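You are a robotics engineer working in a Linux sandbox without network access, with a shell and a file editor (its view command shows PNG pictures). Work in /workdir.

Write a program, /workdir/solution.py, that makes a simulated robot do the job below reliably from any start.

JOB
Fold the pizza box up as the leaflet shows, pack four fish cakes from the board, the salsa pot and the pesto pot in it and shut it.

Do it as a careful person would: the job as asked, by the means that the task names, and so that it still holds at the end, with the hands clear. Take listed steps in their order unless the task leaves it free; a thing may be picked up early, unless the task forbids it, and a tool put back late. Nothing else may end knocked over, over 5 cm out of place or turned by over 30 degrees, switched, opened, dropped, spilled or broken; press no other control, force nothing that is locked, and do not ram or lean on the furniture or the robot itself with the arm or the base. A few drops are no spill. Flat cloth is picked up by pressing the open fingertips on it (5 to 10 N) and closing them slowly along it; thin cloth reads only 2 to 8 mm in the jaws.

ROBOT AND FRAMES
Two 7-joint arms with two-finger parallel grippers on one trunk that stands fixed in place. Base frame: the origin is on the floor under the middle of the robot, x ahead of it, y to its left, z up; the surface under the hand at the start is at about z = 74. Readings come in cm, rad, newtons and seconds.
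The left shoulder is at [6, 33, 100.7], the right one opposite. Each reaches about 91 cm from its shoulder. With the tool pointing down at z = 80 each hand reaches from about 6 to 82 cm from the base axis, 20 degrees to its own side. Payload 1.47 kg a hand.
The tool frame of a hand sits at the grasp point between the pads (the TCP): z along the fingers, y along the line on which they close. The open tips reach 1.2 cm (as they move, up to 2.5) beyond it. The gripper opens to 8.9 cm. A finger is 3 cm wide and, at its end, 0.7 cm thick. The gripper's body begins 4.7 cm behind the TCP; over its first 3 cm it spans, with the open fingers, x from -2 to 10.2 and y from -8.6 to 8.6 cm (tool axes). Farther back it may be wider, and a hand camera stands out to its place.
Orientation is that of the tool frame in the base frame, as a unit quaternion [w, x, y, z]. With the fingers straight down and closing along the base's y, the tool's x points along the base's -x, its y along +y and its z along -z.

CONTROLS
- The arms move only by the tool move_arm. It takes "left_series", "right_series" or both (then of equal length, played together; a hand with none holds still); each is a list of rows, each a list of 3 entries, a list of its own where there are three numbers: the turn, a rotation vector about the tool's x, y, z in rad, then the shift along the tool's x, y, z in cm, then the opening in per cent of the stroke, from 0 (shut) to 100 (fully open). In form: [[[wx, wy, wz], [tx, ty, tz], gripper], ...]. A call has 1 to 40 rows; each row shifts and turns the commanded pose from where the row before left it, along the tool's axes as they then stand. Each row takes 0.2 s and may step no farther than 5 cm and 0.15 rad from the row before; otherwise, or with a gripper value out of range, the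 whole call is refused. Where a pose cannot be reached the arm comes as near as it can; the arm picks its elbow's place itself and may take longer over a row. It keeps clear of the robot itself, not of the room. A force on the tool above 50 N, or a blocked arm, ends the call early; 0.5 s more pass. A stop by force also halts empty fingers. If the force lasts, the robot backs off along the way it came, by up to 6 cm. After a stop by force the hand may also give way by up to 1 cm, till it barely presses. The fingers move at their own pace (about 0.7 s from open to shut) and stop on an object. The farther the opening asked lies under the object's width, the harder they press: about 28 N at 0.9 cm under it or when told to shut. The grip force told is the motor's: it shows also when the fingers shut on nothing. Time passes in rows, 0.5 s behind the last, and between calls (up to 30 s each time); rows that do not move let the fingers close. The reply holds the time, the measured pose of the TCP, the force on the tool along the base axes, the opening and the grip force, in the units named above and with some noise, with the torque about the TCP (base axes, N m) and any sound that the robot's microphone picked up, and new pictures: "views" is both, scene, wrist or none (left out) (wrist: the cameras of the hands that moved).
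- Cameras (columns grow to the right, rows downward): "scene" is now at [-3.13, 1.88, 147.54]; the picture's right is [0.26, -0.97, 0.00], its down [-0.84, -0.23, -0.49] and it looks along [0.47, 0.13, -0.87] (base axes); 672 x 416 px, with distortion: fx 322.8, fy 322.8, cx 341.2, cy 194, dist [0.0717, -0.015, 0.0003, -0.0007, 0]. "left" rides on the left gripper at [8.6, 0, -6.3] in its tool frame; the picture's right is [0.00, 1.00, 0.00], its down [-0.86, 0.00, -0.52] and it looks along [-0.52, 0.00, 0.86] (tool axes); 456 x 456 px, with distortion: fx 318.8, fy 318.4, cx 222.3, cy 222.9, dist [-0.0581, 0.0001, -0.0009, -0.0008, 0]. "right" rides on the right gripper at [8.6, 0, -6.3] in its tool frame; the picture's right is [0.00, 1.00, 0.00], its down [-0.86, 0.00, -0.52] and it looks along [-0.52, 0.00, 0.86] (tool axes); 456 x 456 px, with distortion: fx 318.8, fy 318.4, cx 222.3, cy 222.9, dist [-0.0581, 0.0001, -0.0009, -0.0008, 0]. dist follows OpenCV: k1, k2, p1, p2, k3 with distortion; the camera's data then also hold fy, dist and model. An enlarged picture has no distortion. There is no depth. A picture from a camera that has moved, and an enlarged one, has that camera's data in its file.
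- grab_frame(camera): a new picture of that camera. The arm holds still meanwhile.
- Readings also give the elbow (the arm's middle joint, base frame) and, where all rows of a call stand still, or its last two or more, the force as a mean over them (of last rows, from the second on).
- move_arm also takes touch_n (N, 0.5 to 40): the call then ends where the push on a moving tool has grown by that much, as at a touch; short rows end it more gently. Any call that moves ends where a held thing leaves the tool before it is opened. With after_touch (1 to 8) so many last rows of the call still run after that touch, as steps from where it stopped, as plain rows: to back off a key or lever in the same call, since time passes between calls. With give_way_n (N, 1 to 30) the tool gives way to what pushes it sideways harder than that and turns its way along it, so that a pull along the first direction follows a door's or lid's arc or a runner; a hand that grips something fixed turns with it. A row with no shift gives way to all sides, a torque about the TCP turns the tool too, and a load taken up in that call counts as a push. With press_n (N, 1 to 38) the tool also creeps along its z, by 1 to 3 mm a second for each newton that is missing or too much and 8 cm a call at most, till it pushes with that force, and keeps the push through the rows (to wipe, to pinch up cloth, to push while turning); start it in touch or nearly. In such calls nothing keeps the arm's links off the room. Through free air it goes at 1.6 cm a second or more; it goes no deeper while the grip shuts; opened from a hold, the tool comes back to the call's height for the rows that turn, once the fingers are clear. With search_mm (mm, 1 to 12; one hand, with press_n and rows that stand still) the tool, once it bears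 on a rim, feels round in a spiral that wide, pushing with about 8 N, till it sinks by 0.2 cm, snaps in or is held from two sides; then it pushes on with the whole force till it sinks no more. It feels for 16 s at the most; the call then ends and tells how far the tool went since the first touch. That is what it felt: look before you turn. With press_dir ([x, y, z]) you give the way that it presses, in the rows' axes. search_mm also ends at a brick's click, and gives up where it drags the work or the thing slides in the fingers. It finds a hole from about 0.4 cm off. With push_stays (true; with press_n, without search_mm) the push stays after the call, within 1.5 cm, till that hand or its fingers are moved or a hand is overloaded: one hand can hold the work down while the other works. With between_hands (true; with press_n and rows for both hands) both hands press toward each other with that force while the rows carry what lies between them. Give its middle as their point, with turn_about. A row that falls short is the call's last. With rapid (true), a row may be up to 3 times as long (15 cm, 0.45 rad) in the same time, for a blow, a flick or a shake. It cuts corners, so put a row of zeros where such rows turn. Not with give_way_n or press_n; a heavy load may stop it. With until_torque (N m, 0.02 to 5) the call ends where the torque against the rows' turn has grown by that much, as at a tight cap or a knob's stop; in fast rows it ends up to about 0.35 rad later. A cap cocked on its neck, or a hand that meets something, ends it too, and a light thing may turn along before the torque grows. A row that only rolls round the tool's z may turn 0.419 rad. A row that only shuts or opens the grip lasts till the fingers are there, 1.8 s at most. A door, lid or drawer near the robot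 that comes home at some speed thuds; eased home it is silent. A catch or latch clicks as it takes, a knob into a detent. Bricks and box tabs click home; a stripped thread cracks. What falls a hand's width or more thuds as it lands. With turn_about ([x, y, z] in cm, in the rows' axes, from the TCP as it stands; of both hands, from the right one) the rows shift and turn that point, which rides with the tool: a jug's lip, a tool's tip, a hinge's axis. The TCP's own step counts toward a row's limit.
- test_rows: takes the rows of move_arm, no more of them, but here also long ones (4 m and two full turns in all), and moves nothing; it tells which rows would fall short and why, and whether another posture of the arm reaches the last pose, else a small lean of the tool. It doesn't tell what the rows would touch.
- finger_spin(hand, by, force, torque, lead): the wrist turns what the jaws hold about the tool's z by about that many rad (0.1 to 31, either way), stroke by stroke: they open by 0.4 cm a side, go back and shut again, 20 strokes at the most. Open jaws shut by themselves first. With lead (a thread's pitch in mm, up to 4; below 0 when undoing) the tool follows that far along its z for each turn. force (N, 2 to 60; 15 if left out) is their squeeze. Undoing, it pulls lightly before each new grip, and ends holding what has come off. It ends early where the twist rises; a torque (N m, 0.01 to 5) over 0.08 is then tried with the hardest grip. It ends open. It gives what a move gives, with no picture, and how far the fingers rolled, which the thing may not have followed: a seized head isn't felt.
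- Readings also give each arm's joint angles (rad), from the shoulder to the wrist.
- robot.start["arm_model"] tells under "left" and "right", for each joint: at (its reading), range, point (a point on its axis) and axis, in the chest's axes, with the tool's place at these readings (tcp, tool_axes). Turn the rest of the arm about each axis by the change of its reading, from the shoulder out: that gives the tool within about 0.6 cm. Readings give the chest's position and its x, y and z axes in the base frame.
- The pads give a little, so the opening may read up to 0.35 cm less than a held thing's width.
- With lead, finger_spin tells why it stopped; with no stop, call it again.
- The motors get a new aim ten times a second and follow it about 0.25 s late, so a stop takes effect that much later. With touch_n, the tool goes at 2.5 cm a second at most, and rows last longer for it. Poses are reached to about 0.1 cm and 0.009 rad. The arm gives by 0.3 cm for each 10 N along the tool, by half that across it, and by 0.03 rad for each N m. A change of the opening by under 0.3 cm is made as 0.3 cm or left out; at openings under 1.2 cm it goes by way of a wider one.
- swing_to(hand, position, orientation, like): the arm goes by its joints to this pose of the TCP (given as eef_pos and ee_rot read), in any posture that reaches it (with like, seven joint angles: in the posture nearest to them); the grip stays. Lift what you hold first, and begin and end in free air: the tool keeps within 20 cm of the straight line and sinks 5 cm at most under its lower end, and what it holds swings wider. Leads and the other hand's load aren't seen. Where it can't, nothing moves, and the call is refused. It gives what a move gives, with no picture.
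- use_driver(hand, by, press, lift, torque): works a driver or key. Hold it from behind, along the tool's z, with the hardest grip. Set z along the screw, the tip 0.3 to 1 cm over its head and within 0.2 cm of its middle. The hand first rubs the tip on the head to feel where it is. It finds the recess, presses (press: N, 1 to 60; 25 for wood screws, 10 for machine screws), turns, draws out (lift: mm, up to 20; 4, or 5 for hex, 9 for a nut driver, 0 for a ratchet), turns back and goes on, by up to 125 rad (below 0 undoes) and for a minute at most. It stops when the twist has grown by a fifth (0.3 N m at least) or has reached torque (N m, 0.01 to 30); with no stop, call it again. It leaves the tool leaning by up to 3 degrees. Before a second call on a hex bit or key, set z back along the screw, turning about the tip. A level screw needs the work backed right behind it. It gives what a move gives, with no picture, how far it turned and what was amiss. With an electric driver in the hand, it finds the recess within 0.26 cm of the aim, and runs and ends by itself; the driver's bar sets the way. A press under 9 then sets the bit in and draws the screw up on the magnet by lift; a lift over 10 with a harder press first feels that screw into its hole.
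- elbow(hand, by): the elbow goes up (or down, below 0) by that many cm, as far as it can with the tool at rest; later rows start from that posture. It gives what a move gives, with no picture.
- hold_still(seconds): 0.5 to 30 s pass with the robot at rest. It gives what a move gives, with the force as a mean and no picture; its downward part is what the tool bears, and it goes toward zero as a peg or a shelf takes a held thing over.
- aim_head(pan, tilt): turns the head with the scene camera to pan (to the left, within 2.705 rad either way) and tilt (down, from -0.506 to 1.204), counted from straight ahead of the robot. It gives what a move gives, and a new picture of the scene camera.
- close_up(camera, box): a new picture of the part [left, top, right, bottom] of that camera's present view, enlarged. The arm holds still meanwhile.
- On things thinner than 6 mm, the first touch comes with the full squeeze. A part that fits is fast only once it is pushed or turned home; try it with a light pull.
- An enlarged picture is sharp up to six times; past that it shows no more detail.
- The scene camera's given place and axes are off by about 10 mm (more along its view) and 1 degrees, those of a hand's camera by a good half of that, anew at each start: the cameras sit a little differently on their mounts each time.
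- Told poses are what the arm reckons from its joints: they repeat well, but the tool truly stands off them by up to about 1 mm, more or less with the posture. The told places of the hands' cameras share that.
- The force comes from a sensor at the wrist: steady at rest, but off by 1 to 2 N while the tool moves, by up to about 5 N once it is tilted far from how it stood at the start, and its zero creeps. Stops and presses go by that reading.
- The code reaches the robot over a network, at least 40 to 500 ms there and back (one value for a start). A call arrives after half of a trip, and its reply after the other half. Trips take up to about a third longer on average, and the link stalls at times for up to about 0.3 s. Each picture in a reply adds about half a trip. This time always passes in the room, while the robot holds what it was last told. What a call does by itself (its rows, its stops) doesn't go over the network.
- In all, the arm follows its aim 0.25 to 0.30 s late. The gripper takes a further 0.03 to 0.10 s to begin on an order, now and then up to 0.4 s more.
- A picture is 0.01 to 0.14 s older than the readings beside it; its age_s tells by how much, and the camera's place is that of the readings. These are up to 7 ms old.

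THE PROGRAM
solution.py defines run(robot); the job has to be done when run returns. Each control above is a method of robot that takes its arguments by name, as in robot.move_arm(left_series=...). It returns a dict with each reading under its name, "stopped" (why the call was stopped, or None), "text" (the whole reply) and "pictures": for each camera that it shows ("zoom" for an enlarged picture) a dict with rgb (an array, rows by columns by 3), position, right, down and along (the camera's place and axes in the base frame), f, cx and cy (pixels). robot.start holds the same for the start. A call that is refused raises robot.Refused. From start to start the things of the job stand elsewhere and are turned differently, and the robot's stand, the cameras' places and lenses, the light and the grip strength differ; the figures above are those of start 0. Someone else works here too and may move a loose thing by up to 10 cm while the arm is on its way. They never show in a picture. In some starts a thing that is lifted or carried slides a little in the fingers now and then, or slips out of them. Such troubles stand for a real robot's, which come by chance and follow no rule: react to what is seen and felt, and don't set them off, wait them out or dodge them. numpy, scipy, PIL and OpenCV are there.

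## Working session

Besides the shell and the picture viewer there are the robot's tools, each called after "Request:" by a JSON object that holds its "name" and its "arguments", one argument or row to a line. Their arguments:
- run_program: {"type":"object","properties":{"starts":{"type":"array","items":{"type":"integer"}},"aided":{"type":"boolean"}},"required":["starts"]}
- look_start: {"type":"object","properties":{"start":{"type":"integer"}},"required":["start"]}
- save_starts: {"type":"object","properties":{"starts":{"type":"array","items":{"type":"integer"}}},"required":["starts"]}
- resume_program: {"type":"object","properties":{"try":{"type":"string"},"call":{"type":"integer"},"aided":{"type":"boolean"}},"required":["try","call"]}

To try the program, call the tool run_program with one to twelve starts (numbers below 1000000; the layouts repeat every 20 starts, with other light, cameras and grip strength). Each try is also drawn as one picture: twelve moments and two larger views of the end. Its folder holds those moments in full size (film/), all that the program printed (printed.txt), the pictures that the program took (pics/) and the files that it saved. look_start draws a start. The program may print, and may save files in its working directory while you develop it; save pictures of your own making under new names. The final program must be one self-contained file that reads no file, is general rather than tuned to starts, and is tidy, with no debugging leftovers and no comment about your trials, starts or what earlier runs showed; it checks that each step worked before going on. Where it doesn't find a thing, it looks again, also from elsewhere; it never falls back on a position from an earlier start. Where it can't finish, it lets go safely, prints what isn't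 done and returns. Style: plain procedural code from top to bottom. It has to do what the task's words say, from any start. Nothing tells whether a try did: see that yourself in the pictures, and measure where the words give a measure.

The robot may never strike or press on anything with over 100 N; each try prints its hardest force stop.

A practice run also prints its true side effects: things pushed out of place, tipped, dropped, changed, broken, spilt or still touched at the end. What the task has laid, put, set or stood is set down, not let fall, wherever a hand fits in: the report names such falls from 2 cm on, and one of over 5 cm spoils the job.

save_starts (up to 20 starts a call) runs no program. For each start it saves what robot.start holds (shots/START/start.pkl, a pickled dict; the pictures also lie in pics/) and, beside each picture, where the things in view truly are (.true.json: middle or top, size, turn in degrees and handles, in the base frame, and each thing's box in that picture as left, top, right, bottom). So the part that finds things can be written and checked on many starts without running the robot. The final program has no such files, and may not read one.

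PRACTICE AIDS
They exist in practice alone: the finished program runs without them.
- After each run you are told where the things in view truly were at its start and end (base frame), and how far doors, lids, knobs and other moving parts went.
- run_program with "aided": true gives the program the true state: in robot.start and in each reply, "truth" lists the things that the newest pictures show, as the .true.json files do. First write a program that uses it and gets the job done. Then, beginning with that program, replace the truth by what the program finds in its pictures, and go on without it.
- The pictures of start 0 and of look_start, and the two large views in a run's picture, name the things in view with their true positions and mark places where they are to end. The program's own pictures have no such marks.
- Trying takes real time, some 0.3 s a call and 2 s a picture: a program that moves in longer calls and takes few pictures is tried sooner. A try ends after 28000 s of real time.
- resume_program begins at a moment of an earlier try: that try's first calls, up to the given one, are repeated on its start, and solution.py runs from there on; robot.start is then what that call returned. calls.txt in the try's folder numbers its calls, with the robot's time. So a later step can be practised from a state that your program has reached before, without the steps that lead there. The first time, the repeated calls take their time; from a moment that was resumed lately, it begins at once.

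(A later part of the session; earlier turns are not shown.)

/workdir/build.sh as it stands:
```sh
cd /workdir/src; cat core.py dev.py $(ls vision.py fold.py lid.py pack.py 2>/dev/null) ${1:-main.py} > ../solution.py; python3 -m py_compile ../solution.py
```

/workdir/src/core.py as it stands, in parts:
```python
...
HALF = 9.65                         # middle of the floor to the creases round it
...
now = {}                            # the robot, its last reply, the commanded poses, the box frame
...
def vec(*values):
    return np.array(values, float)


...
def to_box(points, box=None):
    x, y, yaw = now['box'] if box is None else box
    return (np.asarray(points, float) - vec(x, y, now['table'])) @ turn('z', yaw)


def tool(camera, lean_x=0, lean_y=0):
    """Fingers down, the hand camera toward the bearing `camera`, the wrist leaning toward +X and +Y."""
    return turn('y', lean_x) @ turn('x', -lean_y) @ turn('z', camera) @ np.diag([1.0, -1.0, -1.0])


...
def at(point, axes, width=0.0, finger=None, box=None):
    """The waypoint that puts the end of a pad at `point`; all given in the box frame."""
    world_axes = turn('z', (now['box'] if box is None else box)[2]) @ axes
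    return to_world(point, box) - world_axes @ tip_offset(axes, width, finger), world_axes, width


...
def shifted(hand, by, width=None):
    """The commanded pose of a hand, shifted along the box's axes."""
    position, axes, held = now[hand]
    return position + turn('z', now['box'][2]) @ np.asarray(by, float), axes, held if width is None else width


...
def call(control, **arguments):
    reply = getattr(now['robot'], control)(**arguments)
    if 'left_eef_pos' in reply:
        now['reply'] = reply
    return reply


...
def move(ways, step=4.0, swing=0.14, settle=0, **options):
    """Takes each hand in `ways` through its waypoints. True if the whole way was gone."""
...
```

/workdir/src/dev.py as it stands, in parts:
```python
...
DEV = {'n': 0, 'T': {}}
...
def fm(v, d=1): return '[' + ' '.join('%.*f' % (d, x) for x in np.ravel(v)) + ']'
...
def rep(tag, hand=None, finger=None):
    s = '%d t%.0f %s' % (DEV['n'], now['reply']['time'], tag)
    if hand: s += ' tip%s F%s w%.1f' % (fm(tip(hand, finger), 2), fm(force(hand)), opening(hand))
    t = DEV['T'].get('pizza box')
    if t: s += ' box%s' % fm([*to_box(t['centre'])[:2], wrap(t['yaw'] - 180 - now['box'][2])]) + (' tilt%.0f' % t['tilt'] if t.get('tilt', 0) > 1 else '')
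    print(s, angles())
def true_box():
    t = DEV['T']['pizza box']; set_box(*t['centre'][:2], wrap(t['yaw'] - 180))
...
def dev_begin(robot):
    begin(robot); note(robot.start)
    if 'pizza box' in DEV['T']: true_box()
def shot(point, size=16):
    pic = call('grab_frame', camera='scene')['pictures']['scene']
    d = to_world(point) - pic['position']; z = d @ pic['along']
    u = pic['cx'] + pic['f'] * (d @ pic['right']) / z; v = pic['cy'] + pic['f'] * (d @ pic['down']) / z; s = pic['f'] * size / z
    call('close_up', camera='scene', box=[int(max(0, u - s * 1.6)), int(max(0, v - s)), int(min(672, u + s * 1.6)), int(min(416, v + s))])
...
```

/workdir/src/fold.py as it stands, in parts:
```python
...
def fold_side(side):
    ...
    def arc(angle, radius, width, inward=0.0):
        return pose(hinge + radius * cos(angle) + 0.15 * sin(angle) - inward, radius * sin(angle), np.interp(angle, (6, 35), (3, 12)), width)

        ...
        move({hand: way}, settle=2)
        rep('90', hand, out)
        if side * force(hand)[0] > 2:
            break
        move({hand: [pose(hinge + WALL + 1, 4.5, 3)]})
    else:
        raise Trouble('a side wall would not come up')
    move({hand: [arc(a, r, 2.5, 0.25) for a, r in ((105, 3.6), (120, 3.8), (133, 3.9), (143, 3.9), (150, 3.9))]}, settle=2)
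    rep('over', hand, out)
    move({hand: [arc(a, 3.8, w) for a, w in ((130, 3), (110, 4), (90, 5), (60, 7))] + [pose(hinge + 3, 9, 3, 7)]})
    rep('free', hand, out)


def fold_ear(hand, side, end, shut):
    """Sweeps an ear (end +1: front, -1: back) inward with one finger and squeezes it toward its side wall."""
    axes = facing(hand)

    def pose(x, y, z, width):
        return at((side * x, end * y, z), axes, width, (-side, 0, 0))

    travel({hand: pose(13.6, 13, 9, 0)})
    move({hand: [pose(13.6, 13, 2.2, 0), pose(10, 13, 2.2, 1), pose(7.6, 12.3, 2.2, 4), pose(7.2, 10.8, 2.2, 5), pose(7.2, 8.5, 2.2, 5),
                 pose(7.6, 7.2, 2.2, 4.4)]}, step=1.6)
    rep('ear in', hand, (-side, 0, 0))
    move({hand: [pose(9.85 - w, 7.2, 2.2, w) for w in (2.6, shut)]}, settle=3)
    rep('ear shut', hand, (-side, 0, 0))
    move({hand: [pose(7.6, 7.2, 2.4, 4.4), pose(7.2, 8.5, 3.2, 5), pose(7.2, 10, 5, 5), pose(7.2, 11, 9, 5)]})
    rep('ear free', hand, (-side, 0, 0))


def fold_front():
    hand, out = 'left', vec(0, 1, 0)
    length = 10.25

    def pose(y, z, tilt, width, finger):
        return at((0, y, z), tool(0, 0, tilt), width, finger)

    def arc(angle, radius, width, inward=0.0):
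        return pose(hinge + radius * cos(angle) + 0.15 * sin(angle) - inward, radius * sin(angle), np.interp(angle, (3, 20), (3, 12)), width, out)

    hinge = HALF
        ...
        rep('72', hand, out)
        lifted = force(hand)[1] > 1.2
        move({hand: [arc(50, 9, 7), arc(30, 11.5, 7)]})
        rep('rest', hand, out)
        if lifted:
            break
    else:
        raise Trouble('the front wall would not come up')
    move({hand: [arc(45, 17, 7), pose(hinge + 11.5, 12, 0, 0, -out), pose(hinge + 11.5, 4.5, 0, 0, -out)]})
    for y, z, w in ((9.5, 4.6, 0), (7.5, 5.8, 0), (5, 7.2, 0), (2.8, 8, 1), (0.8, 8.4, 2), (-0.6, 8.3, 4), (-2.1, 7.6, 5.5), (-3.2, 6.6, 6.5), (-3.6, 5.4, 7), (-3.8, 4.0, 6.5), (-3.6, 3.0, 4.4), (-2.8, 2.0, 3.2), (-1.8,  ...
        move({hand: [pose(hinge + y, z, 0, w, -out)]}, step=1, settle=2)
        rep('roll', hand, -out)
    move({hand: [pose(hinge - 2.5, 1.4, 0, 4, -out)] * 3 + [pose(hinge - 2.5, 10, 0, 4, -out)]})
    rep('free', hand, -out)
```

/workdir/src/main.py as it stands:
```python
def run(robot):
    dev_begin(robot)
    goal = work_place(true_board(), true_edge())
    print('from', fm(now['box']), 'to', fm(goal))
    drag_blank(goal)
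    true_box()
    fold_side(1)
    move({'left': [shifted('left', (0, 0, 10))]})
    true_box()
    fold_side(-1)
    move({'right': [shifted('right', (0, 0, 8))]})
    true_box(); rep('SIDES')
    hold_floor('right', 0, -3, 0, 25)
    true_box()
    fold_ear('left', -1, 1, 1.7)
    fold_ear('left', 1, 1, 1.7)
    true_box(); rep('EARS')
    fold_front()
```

```bash
cd /workdir && python3 - <<'EOF'
import re
s=open('src/fold.py').read()
s=s.replace("""    rep('over', hand, out)
""","""    call('hold_still', seconds=5)
    rep('over', hand, out)
""")
s=s.replace("""    move({hand: [pose(7.6, 7.2, 2.4, 4.4), pose(7.2, 8.5, 3.2, 5), pose(7.2, 10, 5, 5), pose(7.2, 11, 9, 5)]})""",
"""    move({hand: [pose(7.6, 7.2, 2.2, 4.4), pose(7.2, 8.5, 2.2, 5), pose(7.2, 11, 2.2, 5), pose(7.2, 14, 2.4, 5), pose(7.2, 14, 9, 5)]})""")
i=s.index("    move({hand: [arc(45, 17, 7)")
s=s[:i]+"""    now['hinge'] = hinge


def roll_front():
    hand, out = 'left', vec(0, 1, 0)

    def pose(y, z, width):
        return at((0, HALF + y, z), tool(0, 0, 0), width, -out)

    move({hand: [pose(11.5, 12, 0), pose(11.5, 4.5, 0)]})
    move({hand: [pose(*p) for p in ((9.5, 4.6, 0), (7.5, 5.8, 0), (5, 7.2, 0), (2.8, 8, 1))]}, step=1.5)
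    for y, z, w in ((0.8, 8.4, 2), (-0.6, 8.2, 3), (-1.7, 7.5, 4), (-2.5, 6.5, 4.2), (-2.8, 5.4, 4.2), (-2.8, 4.4, 4.2), (-2.7, 3.5, 3.8), (-2.4, 2.5, 2.9), (-2.0, 1.6, 2.3), (-1.4, 1.4, 1.7), (-0.9, 1.4, 1.1), (-0.35, 1.4, 0)):
        move({hand: [pose(y, z, w)]}, step=1, settle=2)
        rep('roll', hand, -out)
    move({hand: [pose(-2.5, 1.4, 4)] * 3})
    move({hand: [pose(-2.5, 10, 4)]})
    rep('free', hand, -out)
"""
s=s.replace("length = 10.25","length = 9.95")
open('src/fold.py','w').write(s)
m=open('src/main.py').read()
m=m.replace("""    move({'right': [shifted('right', (0, 0, 8))]})
""","""    move({'right': [shifted('right', (0, 0, 8))], 'left': [shifted('left', (0, 12, 3))]})
""").replace("1, 1.7)","1, 2.2)")+"    true_box()\n    roll_front()\n"
open('src/main.py','w').write(m)
EOF
sh build.sh
```

```text
(no output)
```

Request:
{"name": "run_program", "arguments": {
  "starts": [0],
  "aided": true
}}

```text
start 0: the program ran to its end; ended at 170 s after 84 calls; force stops 5, the hardest at 67 N; side effects: cake box inner is still touched; picture: runs/026_start0/film.png
truly, at the start (base frame, cm): pizza box middle [36.3, -8.8, 74.1], turned -178.0 degrees; fish cake middle [44.7, 29.6, 76.2], turned 169.0 degrees; pizza box inside top [36.3, -9.0, 74.3], turned -178.0 degrees; fish cake middle [34.0, 35.1, 76.2], turned 19.0 degrees; fish cake middle [36.8, 26.9, 76.2], turned 119.0 degrees; fish cake middle [41.9, 37.8, 76.2], turned 69.0 degrees; salsa pot middle [39.7, 18.4, 76.5], turned -161.0 degrees; pesto pot middle [47.6, 21.1, 76.5], turned -141.0 degrees; pizza box left front ear middle [47.8, 3.9, 74.1], turned to -0.0 degrees (shut 90.0, open 0.0); pizza box left side middle [48.3, -8.4, 74.1], turned to 0.0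 degrees (shut 90.0, open 0.0); pizza box front wall middle [35.8, 3.2, 74.1], turned to -0.0 degrees (shut 90.0, open 0.0); pizza box wall top middle [35.7, 6.0, 74.1], turned to -0.0 degrees (shut 90.0, open 0.0); pizza box inner wall middle [35.6, 8.7, 74.1], turned to 0.0 degrees (shut 90.0, open 0.0); pizza box left back ear middle [48.8, -20.4, 74.1], turned to 0.0 degrees (shut 90.0, open 0.0); pizza box back wall middle [36.8, -20.9, 74.1], turned to -0.0 degrees (shut 90.0, open 0.0); board middle [40.8, 28.1, 74.6], turned -161.0 degrees
truly, at the end (base frame, cm): pizza box middle [37.5, -15.0, 74.1], turned 177.0 degrees; fish cake middle [44.7, 29.6, 76.2], turned 169.0 degrees; pizza box inside top [37.5, -15.2, 74.3], turned 177.0 degrees; fish cake middle [34.0, 35.1, 76.2], turned 19.0 degrees; fish cake middle [36.8, 26.9, 76.2], turned 119.0 degrees; fish cake middle [41.9, 37.8, 76.2], turned 69.0 degrees; salsa pot middle [39.7, 18.4, 76.5], turned -161.0 degrees; pesto pot middle [47.6, 21.1, 76.5], turned -141.0 degrees; pizza box inner wall middle [38.1, -4.6, 79.7], turned to 18.2 degrees (shut 90.0, open 0.0); pizza box wall top middle [38.2, -2.5, 78.1], turned to 76.4 degrees (shut 90.0, open 0.0); pizza box front wall middle [38.1, -3.8, 76.0], turned to 49.9 degrees (shut 90.0, open 0.0); pizza box left front ear middle [45.1, -5.6, 76.9], turned to 81.6 degrees (shut 90.0, open 0.0); pizza box right front ear middle [31.1, -5.1, 76.8], turned to 86.0 degrees (shut 90.0, open 0.0); pizza box back wall middle [36.9, -27.0, 74.2], turned to 0.0 degrees (shut 90.0, open 0.0); pizza box right side middle [27.7, -14.4, 76.6], turned to 85.6 degrees (shut 90.0, open 0.0); pizza box left side middle [47.4, -15.5, 76.6], turned to 83.3 degrees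 (shut 90.0, open 0.0)
truly, parts that move: pizza box left front ear turns from 90 (shut) to 0 (open) degrees: -0 at the start, -18.2 to 152.3 on the way, 81.6 at the end; pizza box left side turns from 90 (shut) to 0 (open) degrees: 0 at the start, 0 to 142.7 on the way, 83.3 at the end; pizza box front wall turns from 90 (shut) to 0 (open) degrees: -0 at the start, -0 to 70.2 on the way, 49.9 at the end; pizza box wall top turns from 90 (shut) to 0 (open) degrees: -0 at the start, -0.1 to 99.4 on the way, 76.4 at the end; pizza box inner wall turns from 90 (shut) to 0 (open) degrees: 0 at the start, 0 to 27.1 on the way, 18.2 at the end; pizza box left back ear turns from 90 (shut) to 0 (open) degrees: 0 at the start, -18.2 to 0 on the way, -4.8 at the end; pizza box back wall turns from 90 (shut) to 0 (open) degrees: -0 at the start, -0.1 to -0 on the way, 0 at the end; pizza box lid turns from 90 (shut) to 0 (open) degrees: 0 at the start, 0 to 0 on the way, 0 at the end
0 -0.1 0.0] fw=14 iw=5 lfe=81 ls=81 rfe=86 rs=80 wt=22
71 t152 roll tip[0.05 10.36 8.35] F[-0.8 2.2 0.7] w2.1 box[0.0 0.0 0.0] fw=58 iw=12 lfe=82 ls=81 rfe=86 rs=80 wt=45
72 t153 roll tip[0.09 9.03 8.11] F[0.1 1.8 1.7] w3.0 box[0.0 0.0 0.0] fw=65 iw=13 lfe=84 ls=80 rfe=86 rs=80 wt=48
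73 t154 roll tip[0.04 7.75 7.55] F[0.9 1.1 2.7] w4.1 box[0.0 0.0 0.0] fw=70 iw=14 lfe=85 ls=80 rfe=86 rs=80 wt=52
74 t156 roll tip[0.02 6.92 6.58] F[0.3 0.9 3.4] w4.2 box[0.0 0.0 0.0] fw=68 iw=14 lfe=84 ls=80 rfe=86 rs=80 wt=62
75 t157 roll tip[0.06 6.69 5.48] F[0.5 0.3 3.1] w4.2 box[0.0 0.0 0.0] fw=62 iw=14 lfe=83 ls=80 rfe=86 rs=80 wt=77
76 t159 roll tip[0.03 6.49 5.04] F[-3.6 3.7 13.5] w4.4 box[0.0 0.0 0.0] fw=62 iw=12 lfe=89 ls=85 rfe=90 rs=85 wt=90
77 t161 roll tip[0.04 6.58 4.76] F[-6.5 8.6 25.0] w4.2 box[0.0 0.0 0.0] fw=64 iw=9 lfe=92 ls=90 rfe=94 rs=90 wt=99
  ! 78 stopped in row 3 (left hand): the force on the tool passed its limit at 52 N (the readings are from after the stop); the commanded pose is now the measured one
78 t162 roll tip[0.14 6.94 5.04] F[-14.5 15.5 45.1] w2.9 box[0.0 0.0 0.0] fw=65 iw=9 lfe=92 ls=88 rfe=93 rs=88 wt=96
  ! 79 stopped in row 5 (left hand): the force on the tool passed its limit at 67 N (the readings are from after the stop); the commanded pose is now the measured one
79 t163 roll tip[0.17 7.40 5.15] F[-0.0 1.7 4.3] w1.4 box[0.0 0.0 0.0] fw=66 iw=11 lfe=92 ls=89 rfe=93 rs=89 wt=96
  ! 80 stopped in row 4 (left hand): the force on the tool passed its limit at 60 N (the readings are from after the stop); the commanded pose is now the measured one
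80 t165 roll tip[0.26 7.25 5.12] F[-0.9 1.4 3.4] w1.7 box[0.1 -0.2 0.0] fw=68 iw=12 lfe=92 ls=90 rfe=93 rs=90 wt=96
  ! 81 stopped in row 5 (left hand): the force on the tool passed its limit at 62 N (the readings are from after the stop); the commanded pose is now the measured one
81 t166 roll tip[0.31 7.43 5.19] F[0.0 1.1 3.5] w1.1 box[0.1 -0.3 0.0] fw=66 iw=14 lfe=89 ls=90 rfe=90 rs=90 wt=95
  ! 82 stopped in row 6 (left hand): the force on the tool passed its limit at 57 N (the readings are from after the stop); the commanded pose is now the measured one
82 t168 roll tip[0.60 7.84 5.11] F[-0.4 2.4 5.7] w0.0 box[0.3 -0.5 0.0] fw=65 iw=24 lfe=88 ls=90 rfe=88 rs=90 wt=88
  ! 84 stopped in row 2 (left hand): the held thing left the tool; the commanded pose is now the measured one
84 t170 free tip[-0.06 7.16 6.25] F[-0.1 1.1 0.7] w4.2 box[-0.1 -0.7 1.0] fw=50 iw=18 lfe=82 ls=83 rfe=86 rs=86 wt=76
```

```bash
cd /workdir && sed -n '/SIDES/,/^71/p' runs/026_start0/printed.txt; grep -E "over|free" runs/026_start0/printed.txt | head -4; cat > src/x3.py <<'EOF'
def run(robot):
    dev_begin(robot)
    hand, out = 'left', vec(0, 1, 0)
    def pose(y, z, lean, width):
        return at((0, HALF + y, z), tool(0, 0, lean), width, -out)
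    move({hand: [pose(13, 12, 10, 0), pose(11.5, 4, 10, 0)]})
    move({hand: [pose(*p) for p in ((9.5,4.0,10,0), (7.5,5.3,15,0), (5,6.9,25,1), (2.8,7.8,35,3), (0.8,8.2,42,4.8))]}, step=1.5)
    for p in ((-0.7,8.0,46,5.6), (-2.0,7.5,47,5.4), (-3.1,6.8,44,4.6), (-3.3,5.6,30,4.05), (-3.1,4.6,17,3.45), (-2.8,3.4,0,3.0), (-2.3,2.2,0,2.5), (-1.8,1.5,0,2.0), (-1.0,1.4,0,1.2), (-0.35,1.4,0,0)):
        ok = move({hand: [pose(*p)]}, step=1, settle=2)
        rep('roll', hand, -out)
        if not ok: return
    move({hand: [pose(-2.5, 1.4, 0, 4)] * 3})
    move({hand: [pose(-2.5, 10, 0, 4)]})
    rep('free', hand, -out)
EOF
sh build.sh x3.py
```

```text
47 t101 SIDES box[0.0 0.0 0.0] lbe=-5 ls=83 rfe=-12 rs=85
52 t110 ear in tip[-7.49 7.23 2.14] F[0.5 0.6 0.0] w4.4 box[0.5 -0.2 -2.0] lbe=-5 ls=83 rbe=-12 rfe=156 rs=82
53 t112 ear shut tip[-7.64 7.17 2.20] F[-0.1 0.1 -0.0] w1.9 box[0.5 -0.2 -2.0] lbe=-5 ls=83 rbe=-12 rfe=158 rs=85
54 t114 ear free tip[-7.11 14.06 8.90] F[-0.1 0.1 -0.4] w5.0 box[0.5 -0.2 -2.0] lbe=-5 ls=83 rbe=-12 rfe=86 rs=80
56 t120 ear in tip[7.57 7.13 2.15] F[-0.5 0.3 0.1] w4.4 box[0.4 -0.2 -2.0] lbe=-5 lfe=140 ls=83 rbe=-12 rs=80
57 t122 ear shut tip[7.95 7.35 2.21] F[3.7 0.9 -0.1] w2.1 box[0.3 -0.2 -1.0] lbe=-5 lfe=152 ls=94 rbe=-12 rs=80
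58 t124 ear free tip[7.26 13.93 8.90] F[-0.2 0.5 0.2] w5.0 box[0.3 -0.2 -1.0] lbe=-5 lfe=81 ls=81 rbe=-12 rs=80
58 t124 EARS box[0.0 0.0 0.0] lbe=-5 lfe=81 ls=81 rbe=-12 rs=80
60 t130 seat tip[0.23 19.69 0.03] F[-3.6 15.7 14.5] w8.9 box[0.0 0.0 0.0] lfe=81 ls=81 rfe=86 rs=80
61 t131 edge tip[0.22 19.69 0.04] F[0.3 11.0 5.3] w8.9 box[0.0 0.0 0.0] lfe=81 ls=81 rfe=86 rs=80
62 t135 72 tip[0.04 12.37 7.98] F[-0.1 0.0 -0.4] w5.0 box[0.0 0.0 0.0] lfe=81 ls=81 rfe=86 rs=80
63 t136 rest tip[0.06 19.79 5.66] F[-0.1 0.2 -0.4] w7.1 box[0.0 0.0 0.0] lfe=81 ls=81 rfe=86 rs=80
64 t139 seat tip[0.22 19.66 0.04] F[-1.0 13.0 11.9] w8.9 box[0.0 0.0 0.0] lfe=81 ls=81 rfe=86 rs=80
66 t142 edge tip[0.23 19.65 0.06] F[0.1 11.2 6.3] w8.9 box[0.0 0.0 0.0] lfe=81 ls=81 rfe=86 rs=80
67 t145 72 tip[0.20 12.42 8.08] F[1.1 2.8 1.6] w5.0 box[0.0 -0.1 0.0] fw=38 iw=16 lfe=81 ls=81 rfe=86 rs=80 wt=50
68 t147 rest tip[0.04 19.67 5.70] F[-0.1 -0.1 -0.2] w7.1 box[0.0 -0.1 0.0] fw=14 iw=5 lfe=81 ls=81 rfe=86 rs=80 wt=22
71 t152 roll tip[0.05 10.36 8.35] F[-0.8 2.2 0.7] w2.1 box[0.0 0.0 0.0] fw=58 iw=12 lfe=82 ls=81 rfe=86 rs=80 wt=45
23 t53 over tip[6.21 -1.55 2.46] F[7.2 -1.8 7.3] w2.6 box[-0.4 -0.1 -1.0] lbe=-18 lfe=-18 ls=143
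24 t55 free tip[12.02 -1.47 9.04] F[0.1 -0.4 0.3] w7.1 box[-0.4 -0.1 -1.0] lbe=-5 lfe=-5 ls=83
45 t96 over tip[-5.52 1.31 2.15] F[-11.2 3.0 8.2] w2.7 box[1.2 0.0 -2.0] lbe=-5 ls=83 rbe=-28 rfe=-28 rs=147
46 t99 free tip[-11.14 1.49 8.98] F[0.1 0.1 -0.2] w7.0 box[1.2 0.0 -2.0] lbe=-5 lfe=-5 ls=83 rbe=-12 rfe=-12 rs=85
```

Request:
{"name": "resume_program", "arguments": {
  "try": "runs/026_start0",
  "call": 68,
  "aided": true
}}

```text
start 0: the program ran to its end; ended at 169 s after 14 calls; force stops 0; side effects: cake box is still touched; picture: runs/027_start0/film.png
truly, at the start (base frame, cm): pizza box middle [36.3, -8.8, 74.1], turned -178.0 degrees; fish cake middle [44.7, 29.6, 76.2], turned 169.0 degrees; pizza box inside top [36.3, -9.0, 74.3], turned -178.0 degrees; fish cake middle [34.0, 35.1, 76.2], turned 19.0 degrees; fish cake middle [36.8, 26.9, 76.2], turned 119.0 degrees; fish cake middle [41.9, 37.8, 76.2], turned 69.0 degrees; salsa pot middle [39.7, 18.4, 76.5], turned -161.0 degrees; pesto pot middle [47.6, 21.1, 76.5], turned -141.0 degrees; pizza box left front ear middle [47.8, 3.9, 74.1], turned to -0.0 degrees (shut 90.0, open 0.0); pizza box left side middle [48.3, -8.4, 74.1], turned to 0.0 degrees (shut 90.0, open 0.0); pizza box front wall middle [35.8, 3.2, 74.1], turned to -0.0 degrees (shut 90.0, open 0.0); pizza box wall top middle [35.7, 6.0, 74.1], turned to -0.0 degrees (shut 90.0, open 0.0); pizza box inner wall middle [35.6, 8.7, 74.1], turned to 0.0 degrees (shut 90.0, open 0.0); pizza box left back ear middle [48.8, -20.4, 74.1], turned to 0.0 degrees (shut 90.0, open 0.0); pizza box back wall middle [36.8, -20.9, 74.1], turned to -0.0 degrees (shut 90.0, open 0.0); board middle [40.8, 28.1,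 74.6], turned -161.0 degrees
truly, at the end (base frame, cm): pizza box middle [37.6, -14.0, 74.1], turned 176.0 degrees; fish cake middle [44.7, 29.6, 76.2], turned 169.0 degrees; pizza box inside top [37.6, -14.2, 74.3], turned 176.0 degrees; fish cake middle [34.0, 35.1, 76.2], turned 19.0 degrees; fish cake middle [36.8, 26.9, 76.2], turned 119.0 degrees; fish cake middle [41.9, 37.8, 76.2], turned 69.0 degrees; salsa pot middle [39.7, 18.4, 76.5], turned -161.0 degrees; pesto pot middle [47.6, 21.1, 76.5], turned -141.0 degrees; pizza box inner wall middle [38.3, -3.4, 80.1], turned to 32.1 degrees (shut 90.0, open 0.0); pizza box back wall middle [36.8, -26.1, 74.1], turned to 0.0 degrees (shut 90.0, open 0.0); pizza box wall top middle [38.4, -1.5, 78.2], turned to 55.2 degrees (shut 90.0, open 0.0); pizza box right side middle [27.8, -13.4, 76.6], turned to 85.6 degrees (shut 90.0, open 0.0); pizza box front wall middle [38.3, -2.9, 76.0], turned to 51.3 degrees (shut 90.0, open 0.0); pizza box left side middle [47.5, -14.7, 76.6], turned to 83.2 degrees (shut 90.0, open 0.0); pizza box left front ear middle [45.3, -4.8, 76.9], turned to 82.0 degrees (shut 90.0, open 0.0); pizza box right front ear middle [31.3, -4.1, 76.8], turned to 86.0 degrees (shut 90.0, open 0.0)
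truly, parts that move: pizza box left front ear turns from 90 (shut) to 0 (open) degrees: -0 at the start, -18.2 to 152.3 on the way, 82 at the end; pizza box left side turns from 90 (shut) to 0 (open) degrees: 0 at the start, 0 to 142.7 on the way, 83.2 at the end; pizza box front wall turns from 90 (shut) to 0 (open) degrees: -0 at the start, -0 to 91.4 on the way, 51.3 at the end; pizza box wall top turns from 90 (shut) to 0 (open) degrees: -0 at the start, -0.1 to 98.4 on the way, 55.2 at the end; pizza box inner wall turns from 90 (shut) to 0 (open) degrees: 0 at the start, 0 to 62.9 on the way, 32.1 at the end; pizza box left back ear turns from 90 (shut) to 0 (open) degrees: 0 at the start, -18.2 to 0 on the way, -4.8 at the end; pizza box back wall turns from 90 (shut) to 0 (open) degrees: -0 at the start, -0 to -0 on the way, 0 at the end; pizza box lid turns from 90 (shut) to 0 (open) degrees: 0 at the start, 0 to 0 on the way, 0 at the end
3 t153 roll tip[0.10 9.05 8.23] F[0.2 1.6 1.7] w5.6 box[0.0 0.0 0.0] fw=71 iw=12 lfe=85 ls=80 rfe=86 rs=80 wt=44
4 t155 roll tip[0.02 7.69 7.73] F[0.5 1.0 2.4] w5.4 box[0.0 0.0 0.0] fw=81 iw=13 lfe=87 ls=80 rfe=88 rs=80 wt=45
5 t156 roll tip[0.01 6.55 7.12] F[0.3 0.6 3.2] w4.7 box[0.0 0.0 0.0] fw=89 iw=14 lfe=96 ls=80 rfe=95 rs=80 wt=47
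6 t158 roll tip[0.02 6.26 6.11] F[-0.6 1.4 5.9] w4.1 box[0.0 0.0 0.0] fw=91 iw=22 lfe=99 ls=82 rfe=99 rs=82 wt=53
7 t159 roll tip[0.03 6.38 5.11] F[-0.6 0.3 7.0] w3.5 box[-0.0 0.1 0.0] fw=91 iw=28 lfe=98 ls=85 rfe=98 rs=85 wt=65
8 t161 roll tip[0.03 6.68 3.84] F[-0.0 1.1 6.5] w3.1 box[-0.0 0.1 0.0] fw=91 iw=28 lfe=94 ls=89 rfe=94 rs=89 wt=89
9 t162 roll tip[0.13 7.19 2.90] F[-0.8 2.4 10.5] w2.6 box[-0.0 0.1 0.0] fw=91 iw=40 lfe=92 ls=90 rfe=92 rs=90 wt=98
10 t164 roll tip[0.10 7.66 2.01] F[-0.4 1.7 9.0] w2.2 box[-0.0 0.1 0.0] fw=91 iw=58 lfe=92 ls=90 rfe=92 rs=90 wt=98
11 t165 roll tip[0.13 7.87 2.06] F[0.3 -2.5 7.2] w2.0 box[-0.0 0.1 0.0] fw=89 iw=62 lfe=90 ls=90 rfe=90 rs=90 wt=97
12 t166 roll tip[0.12 7.88 2.06] F[0.6 -1.3 9.1] w2.0 box[-0.0 0.1 0.0] fw=89 iw=63 lfe=90 ls=90 rfe=90 rs=90 wt=96
14 t169 free tip[-0.03 7.28 10.08] F[-0.2 0.3 -0.6] w4.0 box[-0.0 0.1 0.0] fw=51 iw=32 lfe=82 ls=83 rfe=86 rs=86 wt=55
```

```bash
cd /workdir && tail -16 runs/027_start0/calls.txt | cut -c1-150; cat > src/x3.py <<'EOF'
def run(robot):
    dev_begin(robot)
    hand, out = 'left', vec(0, 1, 0)
    now[hand]=(now[hand][0],now[hand][1],2.5)
    def pose(y, z, lean, width):
        return at((0, HALF + y, z), tool(0, 0, lean), width, -out)
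    for p in ((-2.4,1.8,0,2.6), (-2.4,1.0,0,2.6), (-2.1,1.1,0,2.3), (-1.7,1.3,0,1.9), (-1.3,1.5,0,1.5), (-0.9,1.6,0,1.1),(-0.35,1.7,0,0)):
        ok = move({hand: [pose(*p)]}, step=1, settle=2)
        rep('roll', hand, -out)
        if not ok: return
    for d in ((0,0,.3),(0,0,.3),(0,0,-.3),(0,0,-.3),(0,0,-.3)):
        move({hand: [shifted(hand,d)]}, settle=2); rep('roll', hand, -out)
    move({hand: [pose(-2.5, 1.4, 0, 4)] * 3})
    move({hand: [pose(-2.5, 10, 0, 4)]})
    rep('free', hand, -out)
EOF
sh build.sh x3.py
```

```text
67 145.3 s move_arm
68 146.7 s move_arm
69 149.4 s move_arm
70 151.8 s move_arm
71 153.3 s move_arm
72 154.8 s move_arm
73 156.3 s move_arm
74 157.8 s move_arm
75 159.2 s move_arm
76 161.0 s move_arm
77 162.5 s move_arm
78 163.7 s move_arm
79 165.0 s move_arm
80 166.3 s move_arm
81 167.6 s move_arm
82 168.8 s move_arm
```

Request:
{"name": "resume_program", "arguments": {
  "try": "runs/027_start0",
  "call": 77,
  "aided": true
}}

```text
start 0: the program ran to its end; ended at 183 s after 14 calls; force stops 0; side effects: cake box is still touched; picture: runs/028_start0/film.png
truly, at the start (base frame, cm): pizza box middle [36.3, -8.8, 74.1], turned -178.0 degrees; fish cake middle [44.7, 29.6, 76.2], turned 169.0 degrees; pizza box inside top [36.3, -9.0, 74.3], turned -178.0 degrees; fish cake middle [34.0, 35.1, 76.2], turned 19.0 degrees; fish cake middle [36.8, 26.9, 76.2], turned 119.0 degrees; fish cake middle [41.9, 37.8, 76.2], turned 69.0 degrees; salsa pot middle [39.7, 18.4, 76.5], turned -161.0 degrees; pesto pot middle [47.6, 21.1, 76.5], turned -141.0 degrees; pizza box left front ear middle [47.8, 3.9, 74.1], turned to -0.0 degrees (shut 90.0, open 0.0); pizza box left side middle [48.3, -8.4, 74.1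], turned to 0.0 degrees (shut 90.0, open 0.0); pizza box front wall middle [35.8, 3.2, 74.1], turned to -0.0 degrees (shut 90.0, open 0.0); pizza box wall top middle [35.7, 6.0, 74.1], turned to -0.0 degrees (shut 90.0, open 0.0); pizza box inner wall middle [35.6, 8.7, 74.1], turned to 0.0 degrees (shut 90.0, open 0.0); pizza box left back ear middle [48.8, -20.4, 74.1], turned to 0.0 degrees (shut 90.0, open 0.0); pizza box back wall middle [36.8, -20.9, 74.1], turned to -0.0 degrees (shut 90.0, open 0.0); board middle [40.8, 28.1, 74.6], turned -161.0 degrees
truly, at the end (base frame, cm): pizza box middle [37.5, -13.8, 74.1], turned 177.0 degrees; fish cake middle [44.7, 29.6, 76.2], turned 169.0 degrees; pizza box inside top [37.5, -14.0, 74.3], turned 177.0 degrees; fish cake middle [34.0, 35.1, 76.2], turned 19.0 degrees; fish cake middle [36.8, 26.9, 76.2], turned 119.0 degrees; fish cake middle [41.9, 37.8, 76.2], turned 69.0 degrees; salsa pot middle [39.7, 18.4, 76.5], turned -161.0 degrees; pesto pot middle [47.6, 21.1, 76.5], turned -141.0 degrees; pizza box wall top middle [38.1, -4.5, 79.0], turned to 75.1 degrees (shut 90.0, open 0.0); pizza box back wall middle [36.8, -25.9, 74.1], turned to 0.0 degrees (shut 90.0, open 0.0); pizza box inner wall middle [38.1, -4.9, 76.8], turned to 103.8 degrees (shut 90.0, open 0.0); pizza box front wall middle [38.1, -4.2, 76.6], turned to 89.6 degrees (shut 90.0, open 0.0); pizza box right side middle [27.8, -13.3, 76.6], turned to 88.5 degrees (shut 90.0, open 0.0); pizza box left side middle [47.2, -14.4, 76.6], turned to 88.5 degrees (shut 90.0, open 0.0); pizza box left front ear middle [44.9, -4.9, 76.6], turned to 89.6 degrees (shut 90.0, open 0.0); pizza box right front ear middle [31.3, -4.1, 76.6], turned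 to 89.6 degrees (shut 90.0, open 0.0)
truly, parts that move: pizza box left front ear turns from 90 (shut) to 0 (open) degrees: -0 at the start, -0 to 99 on the way, 89.6 at the end; pizza box left side turns from 90 (shut) to 0 (open) degrees: 0 at the start, 0 to 90.5 on the way, 88.5 at the end; pizza box front wall turns from 90 (shut) to 0 (open) degrees: -0 at the start, -0 to 91.4 on the way, 89.6 at the end; pizza box wall top turns from 90 (shut) to 0 (open) degrees: -0 at the start, -0 to 98.4 on the way, 75.1 at the end; pizza box inner wall turns from 90 (shut) to 0 (open) degrees: 0 at the start, 0 to 109 on the way, 103.8 at the end; pizza box left back ear turns from 90 (shut) to 0 (open) degrees: 0 at the start, 0 to 0 on the way, 0 at the end; pizza box back wall turns from 90 (shut) to 0 (open) degrees: -0 at the start, -0 to 0.6 on the way, 0 at the end; pizza box right side turns from 90 (shut) to 0 (open) degrees: 80.5 at the start, 80.5 to 90.5 on the way, 88.5 at the end
1 t164 roll tip[-0.01 7.18 1.62] F[1.0 -0.3 6.4] w2.6 box[0.0 0.0 0.0] fw=91 iw=55 lfe=92 ls=90 rfe=92 rs=90 wt=98
2 t165 roll tip[-0.05 7.10 0.95] F[0.3 -0.3 8.5] w2.7 box[0.0 0.0 0.0] fw=90 iw=58 lfe=90 ls=90 rfe=91 rs=90 wt=98
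3 t166 roll tip[-0.05 7.13 0.93] F[0.8 -2.6 5.8] w2.6 box[0.0 0.0 0.0] fw=90 iw=59 lfe=90 ls=90 rfe=90 rs=90 wt=98
4 t168 roll tip[-0.08 7.36 0.95] F[2.8 -6.1 0.7] w2.5 box[0.0 0.0 0.0] fw=89 iw=63 lfe=90 ls=90 rfe=90 rs=90 wt=96
5 t170 roll tip[-0.12 7.83 1.00] F[2.8 -5.8 -2.8] w2.0 box[-0.1 0.1 1.0] fw=89 iw=81 lfe=90 ls=89 rfe=90 rs=89 wt=84
6 t171 roll tip[-0.15 8.36 1.01] F[2.2 -4.5 -2.0] w1.6 box[-0.1 0.1 1.0] fw=89 iw=98 lfe=90 ls=89 rfe=90 rs=89 wt=73
7 t173 roll tip[-0.14 8.96 1.02] F[0.7 -0.3 -0.1] w1.0 box[-0.1 0.1 0.0] fw=90 iw=109 lfe=90 ls=88 rfe=90 rs=88 wt=71
8 t174 roll tip[-0.15 8.97 1.02] F[2.9 -2.7 -6.7] w1.0 box[-0.1 0.1 1.0] fw=90 iw=109 lfe=90 ls=88 rfe=90 rs=88 wt=71
9 t176 roll tip[-0.20 8.99 1.21] F[3.3 -3.7 -8.7] w1.0 box[-0.1 0.1 1.0] fw=90 iw=109 lfe=90 ls=88 rfe=90 rs=88 wt=71
10 t177 roll tip[-0.22 8.99 1.07] F[0.7 -1.8 -7.1] w1.0 box[-0.1 0.2 1.0] fw=90 iw=109 lfe=90 ls=88 rfe=90 rs=88 wt=71
11 t178 roll tip[-0.17 8.99 1.03] F[-0.0 0.2 -4.0] w1.0 box[-0.1 0.2 1.0] fw=90 iw=109 lfe=90 ls=88 rfe=90 rs=88 wt=72
12 t179 roll tip[-0.17 8.99 1.02] F[-1.4 1.9 2.8] w1.0 box[-0.1 0.2 1.0] fw=90 iw=108 lfe=90 ls=88 rfe=90 rs=88 wt=72
14 t183 free tip[-0.10 7.28 9.37] F[-0.3 0.1 -0.2] w4.0 box[-0.1 0.2 1.0] fw=90 iw=104 lfe=90 ls=88 rfe=90 rs=88 wt=75
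```

```bash
cd /workdir && grep -i -E "click|heard|microphone|snap" runs/028_start0/log.txt | head; sed -n '/^# 7 /,/^# 8/p' runs/028_start0/log.txt | cut -c1-200; cat > src/x3.py <<'EOF'
def run(robot):
    dev_begin(robot)
    hand, out = 'left', vec(0, 1, 0)
    def pose(x, y, z, lean, width):
        return at((x, HALF + y, z), tool(0, 0, lean), width)
    for t in DEV['truth']:
        if 'wall' in t['name'] : print(t['name'], fm(to_box(t['centre']),2), fm(to_box(t['pivot']),2), t['now'], fm(t['size'],2))
    shot((0,9,2),8)
    move({hand: [pose(0,-0.4, 9, 0, 0),pose(0,-0.4, 6, 0, 0)]})
    for z in (5.4,5.1,4.8,4.5,4.2):
        move({hand: [pose(0,-0.4, z, 0, 0)]}, step=1, settle=2); rep('press', hand)
    call('hold_still', seconds=4)
    move({hand: [pose(0,-0.4, 9, 0, 0)]}, settle=3); rep('free', hand)
    move({hand: [pose(0,10, 14, 0, 0)]})
    shot((0,9,2),8)
EOF
sh build.sh x3.py
```

```text
# 7 move_arm {} {'left_series': 3}
time: 172.8
left_eef_pos: [38.13, -4.57, 77.52]
left_ee_rot: [0.0, 0.999, -0.032, -0.003]
left_contact_force: [0.9, -0.6, -0.2]
left_mean force: [0.63, -0.34, -0.14]
left_ft_torque: [0.01, 0.13, 0.25]
left_grip_width: 0.97
left_finger_force: 22.4
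left_joint angles: [1.002, 0.393, -0.141, 2.14, 0.101, 0.62, 0.723]
left_elbow: [15.18, 19.91, 125.8]
right_eef_pos: [37.09, -17.63, 77.01]
right_ee_rot: [0.118, -0.681, 0.715, 0.103]
right_contact_force: [-1.8, 0.2, 23.0]
right_mean force: [-1.77, 0.09, 23.06]
right_ft_torque: [-0.19, 0.04, -0.02]
right_grip_width: 0.0
right_finger_force: 21.8
right_joint angles: [-0.002, 0.01, 0.429, 2.744, 0.878, 0.349, 1.22]
right_elbow: [11.09, -30.81, 129.91]
left joints allow a turn about the tool's z of: [4.538, -2.967]
chest position: [-0.04, 0.02, 100.71]
chest axes: [[1.0, 0.0, 0.0003], [0.0, 1.0, -0.0001], [-0.0003, 0.0001, 1.0]]
head pan, tilt: [0.262, 1.061]
fw=90 iw=109 lfe=90 ls=88 rfe=90 rs=88 wt=71
# 8 move_arm {} {'left_series': 3}
```

Request:
{"name": "resume_program", "arguments": {
  "try": "runs/028_start0",
  "call": 91,
  "aided": true
}}

```text
start 0: the program crashed; ended at 183 s after 0 calls; force stops 0; side effects: cake box is still touched; picture: runs/029_start0/film.png
truly, at the start (base frame, cm): pizza box middle [36.3, -8.8, 74.1], turned -178.0 degrees; fish cake middle [44.7, 29.6, 76.2], turned 169.0 degrees; pizza box inside top [36.3, -9.0, 74.3], turned -178.0 degrees; fish cake middle [34.0, 35.1, 76.2], turned 19.0 degrees; fish cake middle [36.8, 26.9, 76.2], turned 119.0 degrees; fish cake middle [41.9, 37.8, 76.2], turned 69.0 degrees; salsa pot middle [39.7, 18.4, 76.5], turned -161.0 degrees; pesto pot middle [47.6, 21.1, 76.5], turned -141.0 degrees; pizza box left front ear middle [47.8, 3.9, 74.1], turned to -0.0 degrees (shut 90.0, open 0.0); pizza box left side middle [48.3, -8.4, 74.1], turned to 0.0 degrees (shut 90.0, open 0.0); pizza box front wall middle [35.8, 3.2, 74.1], turned to -0.0 degrees (shut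 90.0, open 0.0); pizza box wall top middle [35.7, 6.0, 74.1], turned to -0.0 degrees (shut 90.0, open 0.0); pizza box inner wall middle [35.6, 8.7, 74.1], turned to 0.0 degrees (shut 90.0, open 0.0); pizza box left back ear middle [48.8, -20.4, 74.1], turned to 0.0 degrees (shut 90.0, open 0.0); pizza box back wall middle [36.8, -20.9, 74.1], turned to -0.0 degrees (shut 90.0, open 0.0); board middle [40.8, 28.1, 74.6], turned -161.0 degrees
truly, at the end (base frame, cm): pizza box middle [37.5, -13.8, 74.1], turned 177.0 degrees; fish cake middle [44.7, 29.6, 76.2], turned 169.0 degrees; pizza box inside top [37.5, -14.0, 74.3], turned 177.0 degrees; fish cake middle [34.0, 35.1, 76.2], turned 19.0 degrees; fish cake middle [36.8, 26.9, 76.2], turned 119.0 degrees; fish cake middle [41.9, 37.8, 76.2], turned 69.0 degrees; salsa pot middle [39.7, 18.4, 76.5], turned -161.0 degrees; pesto pot middle [47.6, 21.1, 76.5], turned -141.0 degrees; pizza box wall top middle [38.1, -4.5, 79.0], turned to 75.1 degrees (shut 90.0, open 0.0); pizza box back wall middle [36.8, -25.9, 74.1], turned to 0.0 degrees (shut 90.0, open 0.0); pizza box inner wall middle [38.1, -4.9, 76.8], turned to 103.8 degrees (shut 90.0, open 0.0); pizza box front wall middle [38.1, -4.2, 76.6], turned to 89.6 degrees (shut 90.0, open 0.0); pizza box right side middle [27.8, -13.3, 76.6], turned to 88.5 degrees (shut 90.0, open 0.0); pizza box left side middle [47.2, -14.4, 76.6], turned to 88.5 degrees (shut 90.0, open 0.0); pizza box left front ear middle [44.9, -4.9, 76.6], turned to 89.6 degrees (shut 90.0, open 0.0); pizza box right front ear middle [31.3, -4.1, 76.6], turned to 89.6 degrees (shut 90.0, open 0.0)
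truly, parts that move: pizza box left front ear turns from 90 (shut) to 0 (open) degrees: -0 at the start, -0 to 92.4 on the way, 89.6 at the end; pizza box left side turns from 90 (shut) to 0 (open) degrees: 0 at the start, 0 to 90.5 on the way, 88.5 at the end; pizza box front wall turns from 90 (shut) to 0 (open) degrees: -0 at the start, -0 to 90.6 on the way, 89.6 at the end; pizza box wall top turns from 90 (shut) to 0 (open) degrees: -0 at the start, -0 to 98.4 on the way, 75.1 at the end; pizza box inner wall turns from 90 (shut) to 0 (open) degrees: 0 at the start, 0 to 109 on the way, 103.8 at the end; pizza box left back ear turns from 90 (shut) to 0 (open) degrees: 0 at the start, 0 to 0 on the way, 0 at the end; pizza box back wall turns from 90 (shut) to 0 (open) degrees: -0 at the start, -0 to 0.6 on the way, 0 at the end; pizza box right front ear turns from 90 (shut) to 0 (open) degrees: 92.5 at the start, 89.5 to 92.5 on the way, 89.6 at the end
Traceback (most recent call last):
  File "solution.py", line 443, in run
    if 'wall' in t['name'] : print(t['name'], fm(to_box(t['centre']),2), fm(to_box(t['pivot']),2), t['now'], fm(t['size'],2))
                                                                                                                ~^^^^^^^^
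KeyError: 'size'
```

```bash
cd /workdir && sed -i "s/, fm(t\['size'\],2))/)/" src/x3.py && sh build.sh x3.py
```

```text
(no output)
```

Request:
{"name": "resume_program", "arguments": {
  "try": "runs/028_start0",
  "call": 91,
  "aided": true
}}

```text
start 0: the program ran to its end; ended at 200 s after 13 calls; force stops 0; side effects: cake box is still touched; picture: runs/030_start0/film.png
truly, at the start (base frame, cm): pizza box middle [36.3, -8.8, 74.1], turned -178.0 degrees; fish cake middle [44.7, 29.6, 76.2], turned 169.0 degrees; pizza box inside top [36.3, -9.0, 74.3], turned -178.0 degrees; fish cake middle [34.0, 35.1, 76.2], turned 19.0 degrees; fish cake middle [36.8, 26.9, 76.2], turned 119.0 degrees; fish cake middle [41.9, 37.8, 76.2], turned 69.0 degrees; salsa pot middle [39.7, 18.4, 76.5], turned -161.0 degrees; pesto pot middle [47.6, 21.1, 76.5], turned -141.0 degrees; pizza box left front ear middle [47.8, 3.9, 74.1], turned to -0.0 degrees (shut 90.0, open 0.0); pizza box left side middle [48.3, -8.4, 74.1], turned to 0.0 degrees (shut 90.0, open 0.0); pizza box front wall middle [35.8, 3.2, 74.1], turned to -0.0 degrees (shut 90.0, open 0.0); pizza box wall top middle [35.7, 6.0, 74.1], turned to -0.0 degrees (shut 90.0, open 0.0); pizza box inner wall middle [35.6, 8.7, 74.1], turned to 0.0 degrees (shut 90.0, open 0.0); pizza box left back ear middle [48.8, -20.4, 74.1], turned to 0.0 degrees (shut 90.0, open 0.0); pizza box back wall middle [36.8, -20.9, 74.1], turned to -0.0 degrees (shut 90.0, open 0.0); board middle [40.8, 28.1, 74.6], turned -161.0 degrees
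truly, at the end (base frame, cm): pizza box middle [37.5, -13.9, 74.1], turned 177.0 degrees; fish cake middle [44.7, 29.6, 76.2], turned 169.0 degrees; pizza box inside top [37.5, -14.0, 74.3], turned 177.0 degrees; fish cake middle [34.0, 35.1, 76.2], turned 19.0 degrees; fish cake middle [36.8, 26.9, 76.2], turned 119.0 degrees; fish cake middle [41.9, 37.8, 76.2], turned 69.0 degrees; salsa pot middle [39.7, 18.4, 76.5], turned -161.0 degrees; pesto pot middle [47.6, 21.1, 76.5], turned -141.0 degrees; pizza box back wall middle [36.8, -25.9, 74.1], turned to 0.0 degrees (shut 90.0, open 0.0); pizza box right side middle [27.9, -13.3, 76.6], turned to 88.9 degrees (shut 90.0, open 0.0); pizza box left side middle [47.2, -14.4, 76.6], turned to 88.9 degrees (shut 90.0, open 0.0); pizza box inner wall middle [38.1, -4.9, 76.7], turned to 96.6 degrees (shut 90.0, open 0.0); pizza box right back ear middle [26.6, -25.2, 76.5], turned to -11.8 degrees (shut 90.0, open 0.0); pizza box wall top middle [38.1, -4.5, 79.0], turned to 82.4 degrees (shut 90.0, open 0.0); pizza box front wall middle [38.1, -4.2, 76.6], turned to 89.4 degrees (shut 90.0, open 0.0); pizza box right front ear middle [31.4, -4.1, 76.6], turned to 89.6 degrees (shut 90.0, open 0.0)
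truly, parts that move: pizza box left front ear turns from 90 (shut) to 0 (open) degrees: -0 at the start, -0 to 90.9 on the way, 89.6 at the end; pizza box left side turns from 90 (shut) to 0 (open) degrees: 0 at the start, 0 to 88.9 on the way, 88.9 at the end; pizza box front wall turns from 90 (shut) to 0 (open) degrees: -0 at the start, -0 to 90.6 on the way, 89.4 at the end; pizza box wall top turns from 90 (shut) to 0 (open) degrees: -0 at the start, -0 to 82.4 on the way, 82.4 at the end; pizza box inner wall turns from 90 (shut) to 0 (open) degrees: 0 at the start, 0 to 103.8 on the way, 96.6 at the end; pizza box left back ear turns from 90 (shut) to 0 (open) degrees: 0 at the start, 0 to 0 on the way, 0 at the end; pizza box back wall turns from 90 (shut) to 0 (open) degrees: -0 at the start, -0 to -0 on the way, 0 at the end; pizza box right side turns from 90 (shut) to 0 (open) degrees: 88.5 at the start, 88.5 to 88.9 on the way, 88.9 at the end
pizza box wall top [0.11 9.32 5.00] [0.10 9.62 5.00] 75.0
pizza box back wall [-0.07 -12.12 0.10] [-0.09 -9.72 0.10] 0.0
pizza box inner wall [0.13 8.92 2.80] [0.13 9.02 5.10] 103.8
pizza box front wall [0.10 9.62 2.60] [0.10 9.62 0.10] 89.6
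4 t186 press tip[-0.06 9.21 5.38] F[-0.4 0.3 -0.3] w0.0 box[0.0 0.0 0.0] fw=90 iw=103 lfe=90 ls=88 rfe=90 rs=88 wt=76
5 t187 press tip[0.00 9.25 5.22] F[0.0 1.5 2.4] w0.0 box[0.0 -0.1 0.0] fw=90 iw=101 lfe=90 ls=89 rfe=90 rs=89 wt=78
6 t188 press tip[0.00 9.21 5.17] F[-1.4 2.3 6.8] w0.0 box[0.0 -0.1 0.0] fw=90 iw=98 lfe=90 ls=89 rfe=90 rs=89 wt=81
7 t189 press tip[-0.00 9.15 5.14] F[-3.0 3.7 12.7] w0.0 box[0.0 -0.1 0.0] fw=91 iw=98 lfe=91 ls=89 rfe=91 rs=89 wt=81
8 t191 press tip[-0.00 9.14 5.12] F[-4.2 5.0 16.8] w0.0 box[0.0 -0.1 0.0] fw=91 iw=97 lfe=91 ls=89 rfe=91 rs=89 wt=82
10 t197 free tip[-0.06 9.18 8.99] F[-0.3 0.3 -0.0] w0.0 box[0.0 -0.1 0.0] fw=89 iw=97 lfe=90 ls=89 rfe=90 rs=89 wt=82
```

```bash
cd /workdir && ls runs/030_start0/pics | tail; python3 -c "
from PIL import Image; import glob
f=sorted(glob.glob('runs/030_start0/pics/*zoom*.png')); print(f)
Image.open(f[-1]).save('pics/v.png')"; grep -i -l -E "click" runs/*/log.txt; grep -v -E "^(left|right|chest|head|time|#|fw|ls|lfe|lbe|$)" runs/028_start0/log.txt runs/030_start0/log.txt | cut -c1-200| head
```

```text
122_scene.json
122_scene.png
123_zoom.json
123_zoom.png
134_scene.json
134_scene.png
135_zoom.json
135_zoom.png
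['runs/030_start0/pics/123_zoom.png', 'runs/030_start0/pics/135_zoom.png']
runs/030_start0/log.txt
runs/030_start0/log.txt:taken
runs/030_start0/log.txt:6.61 times; it has an f, cx and cy of its own
runs/030_start0/log.txt:heard: click, click
runs/030_start0/log.txt:taken
runs/030_start0/log.txt:6.61 times; it has an f, cx and cy of its own
```

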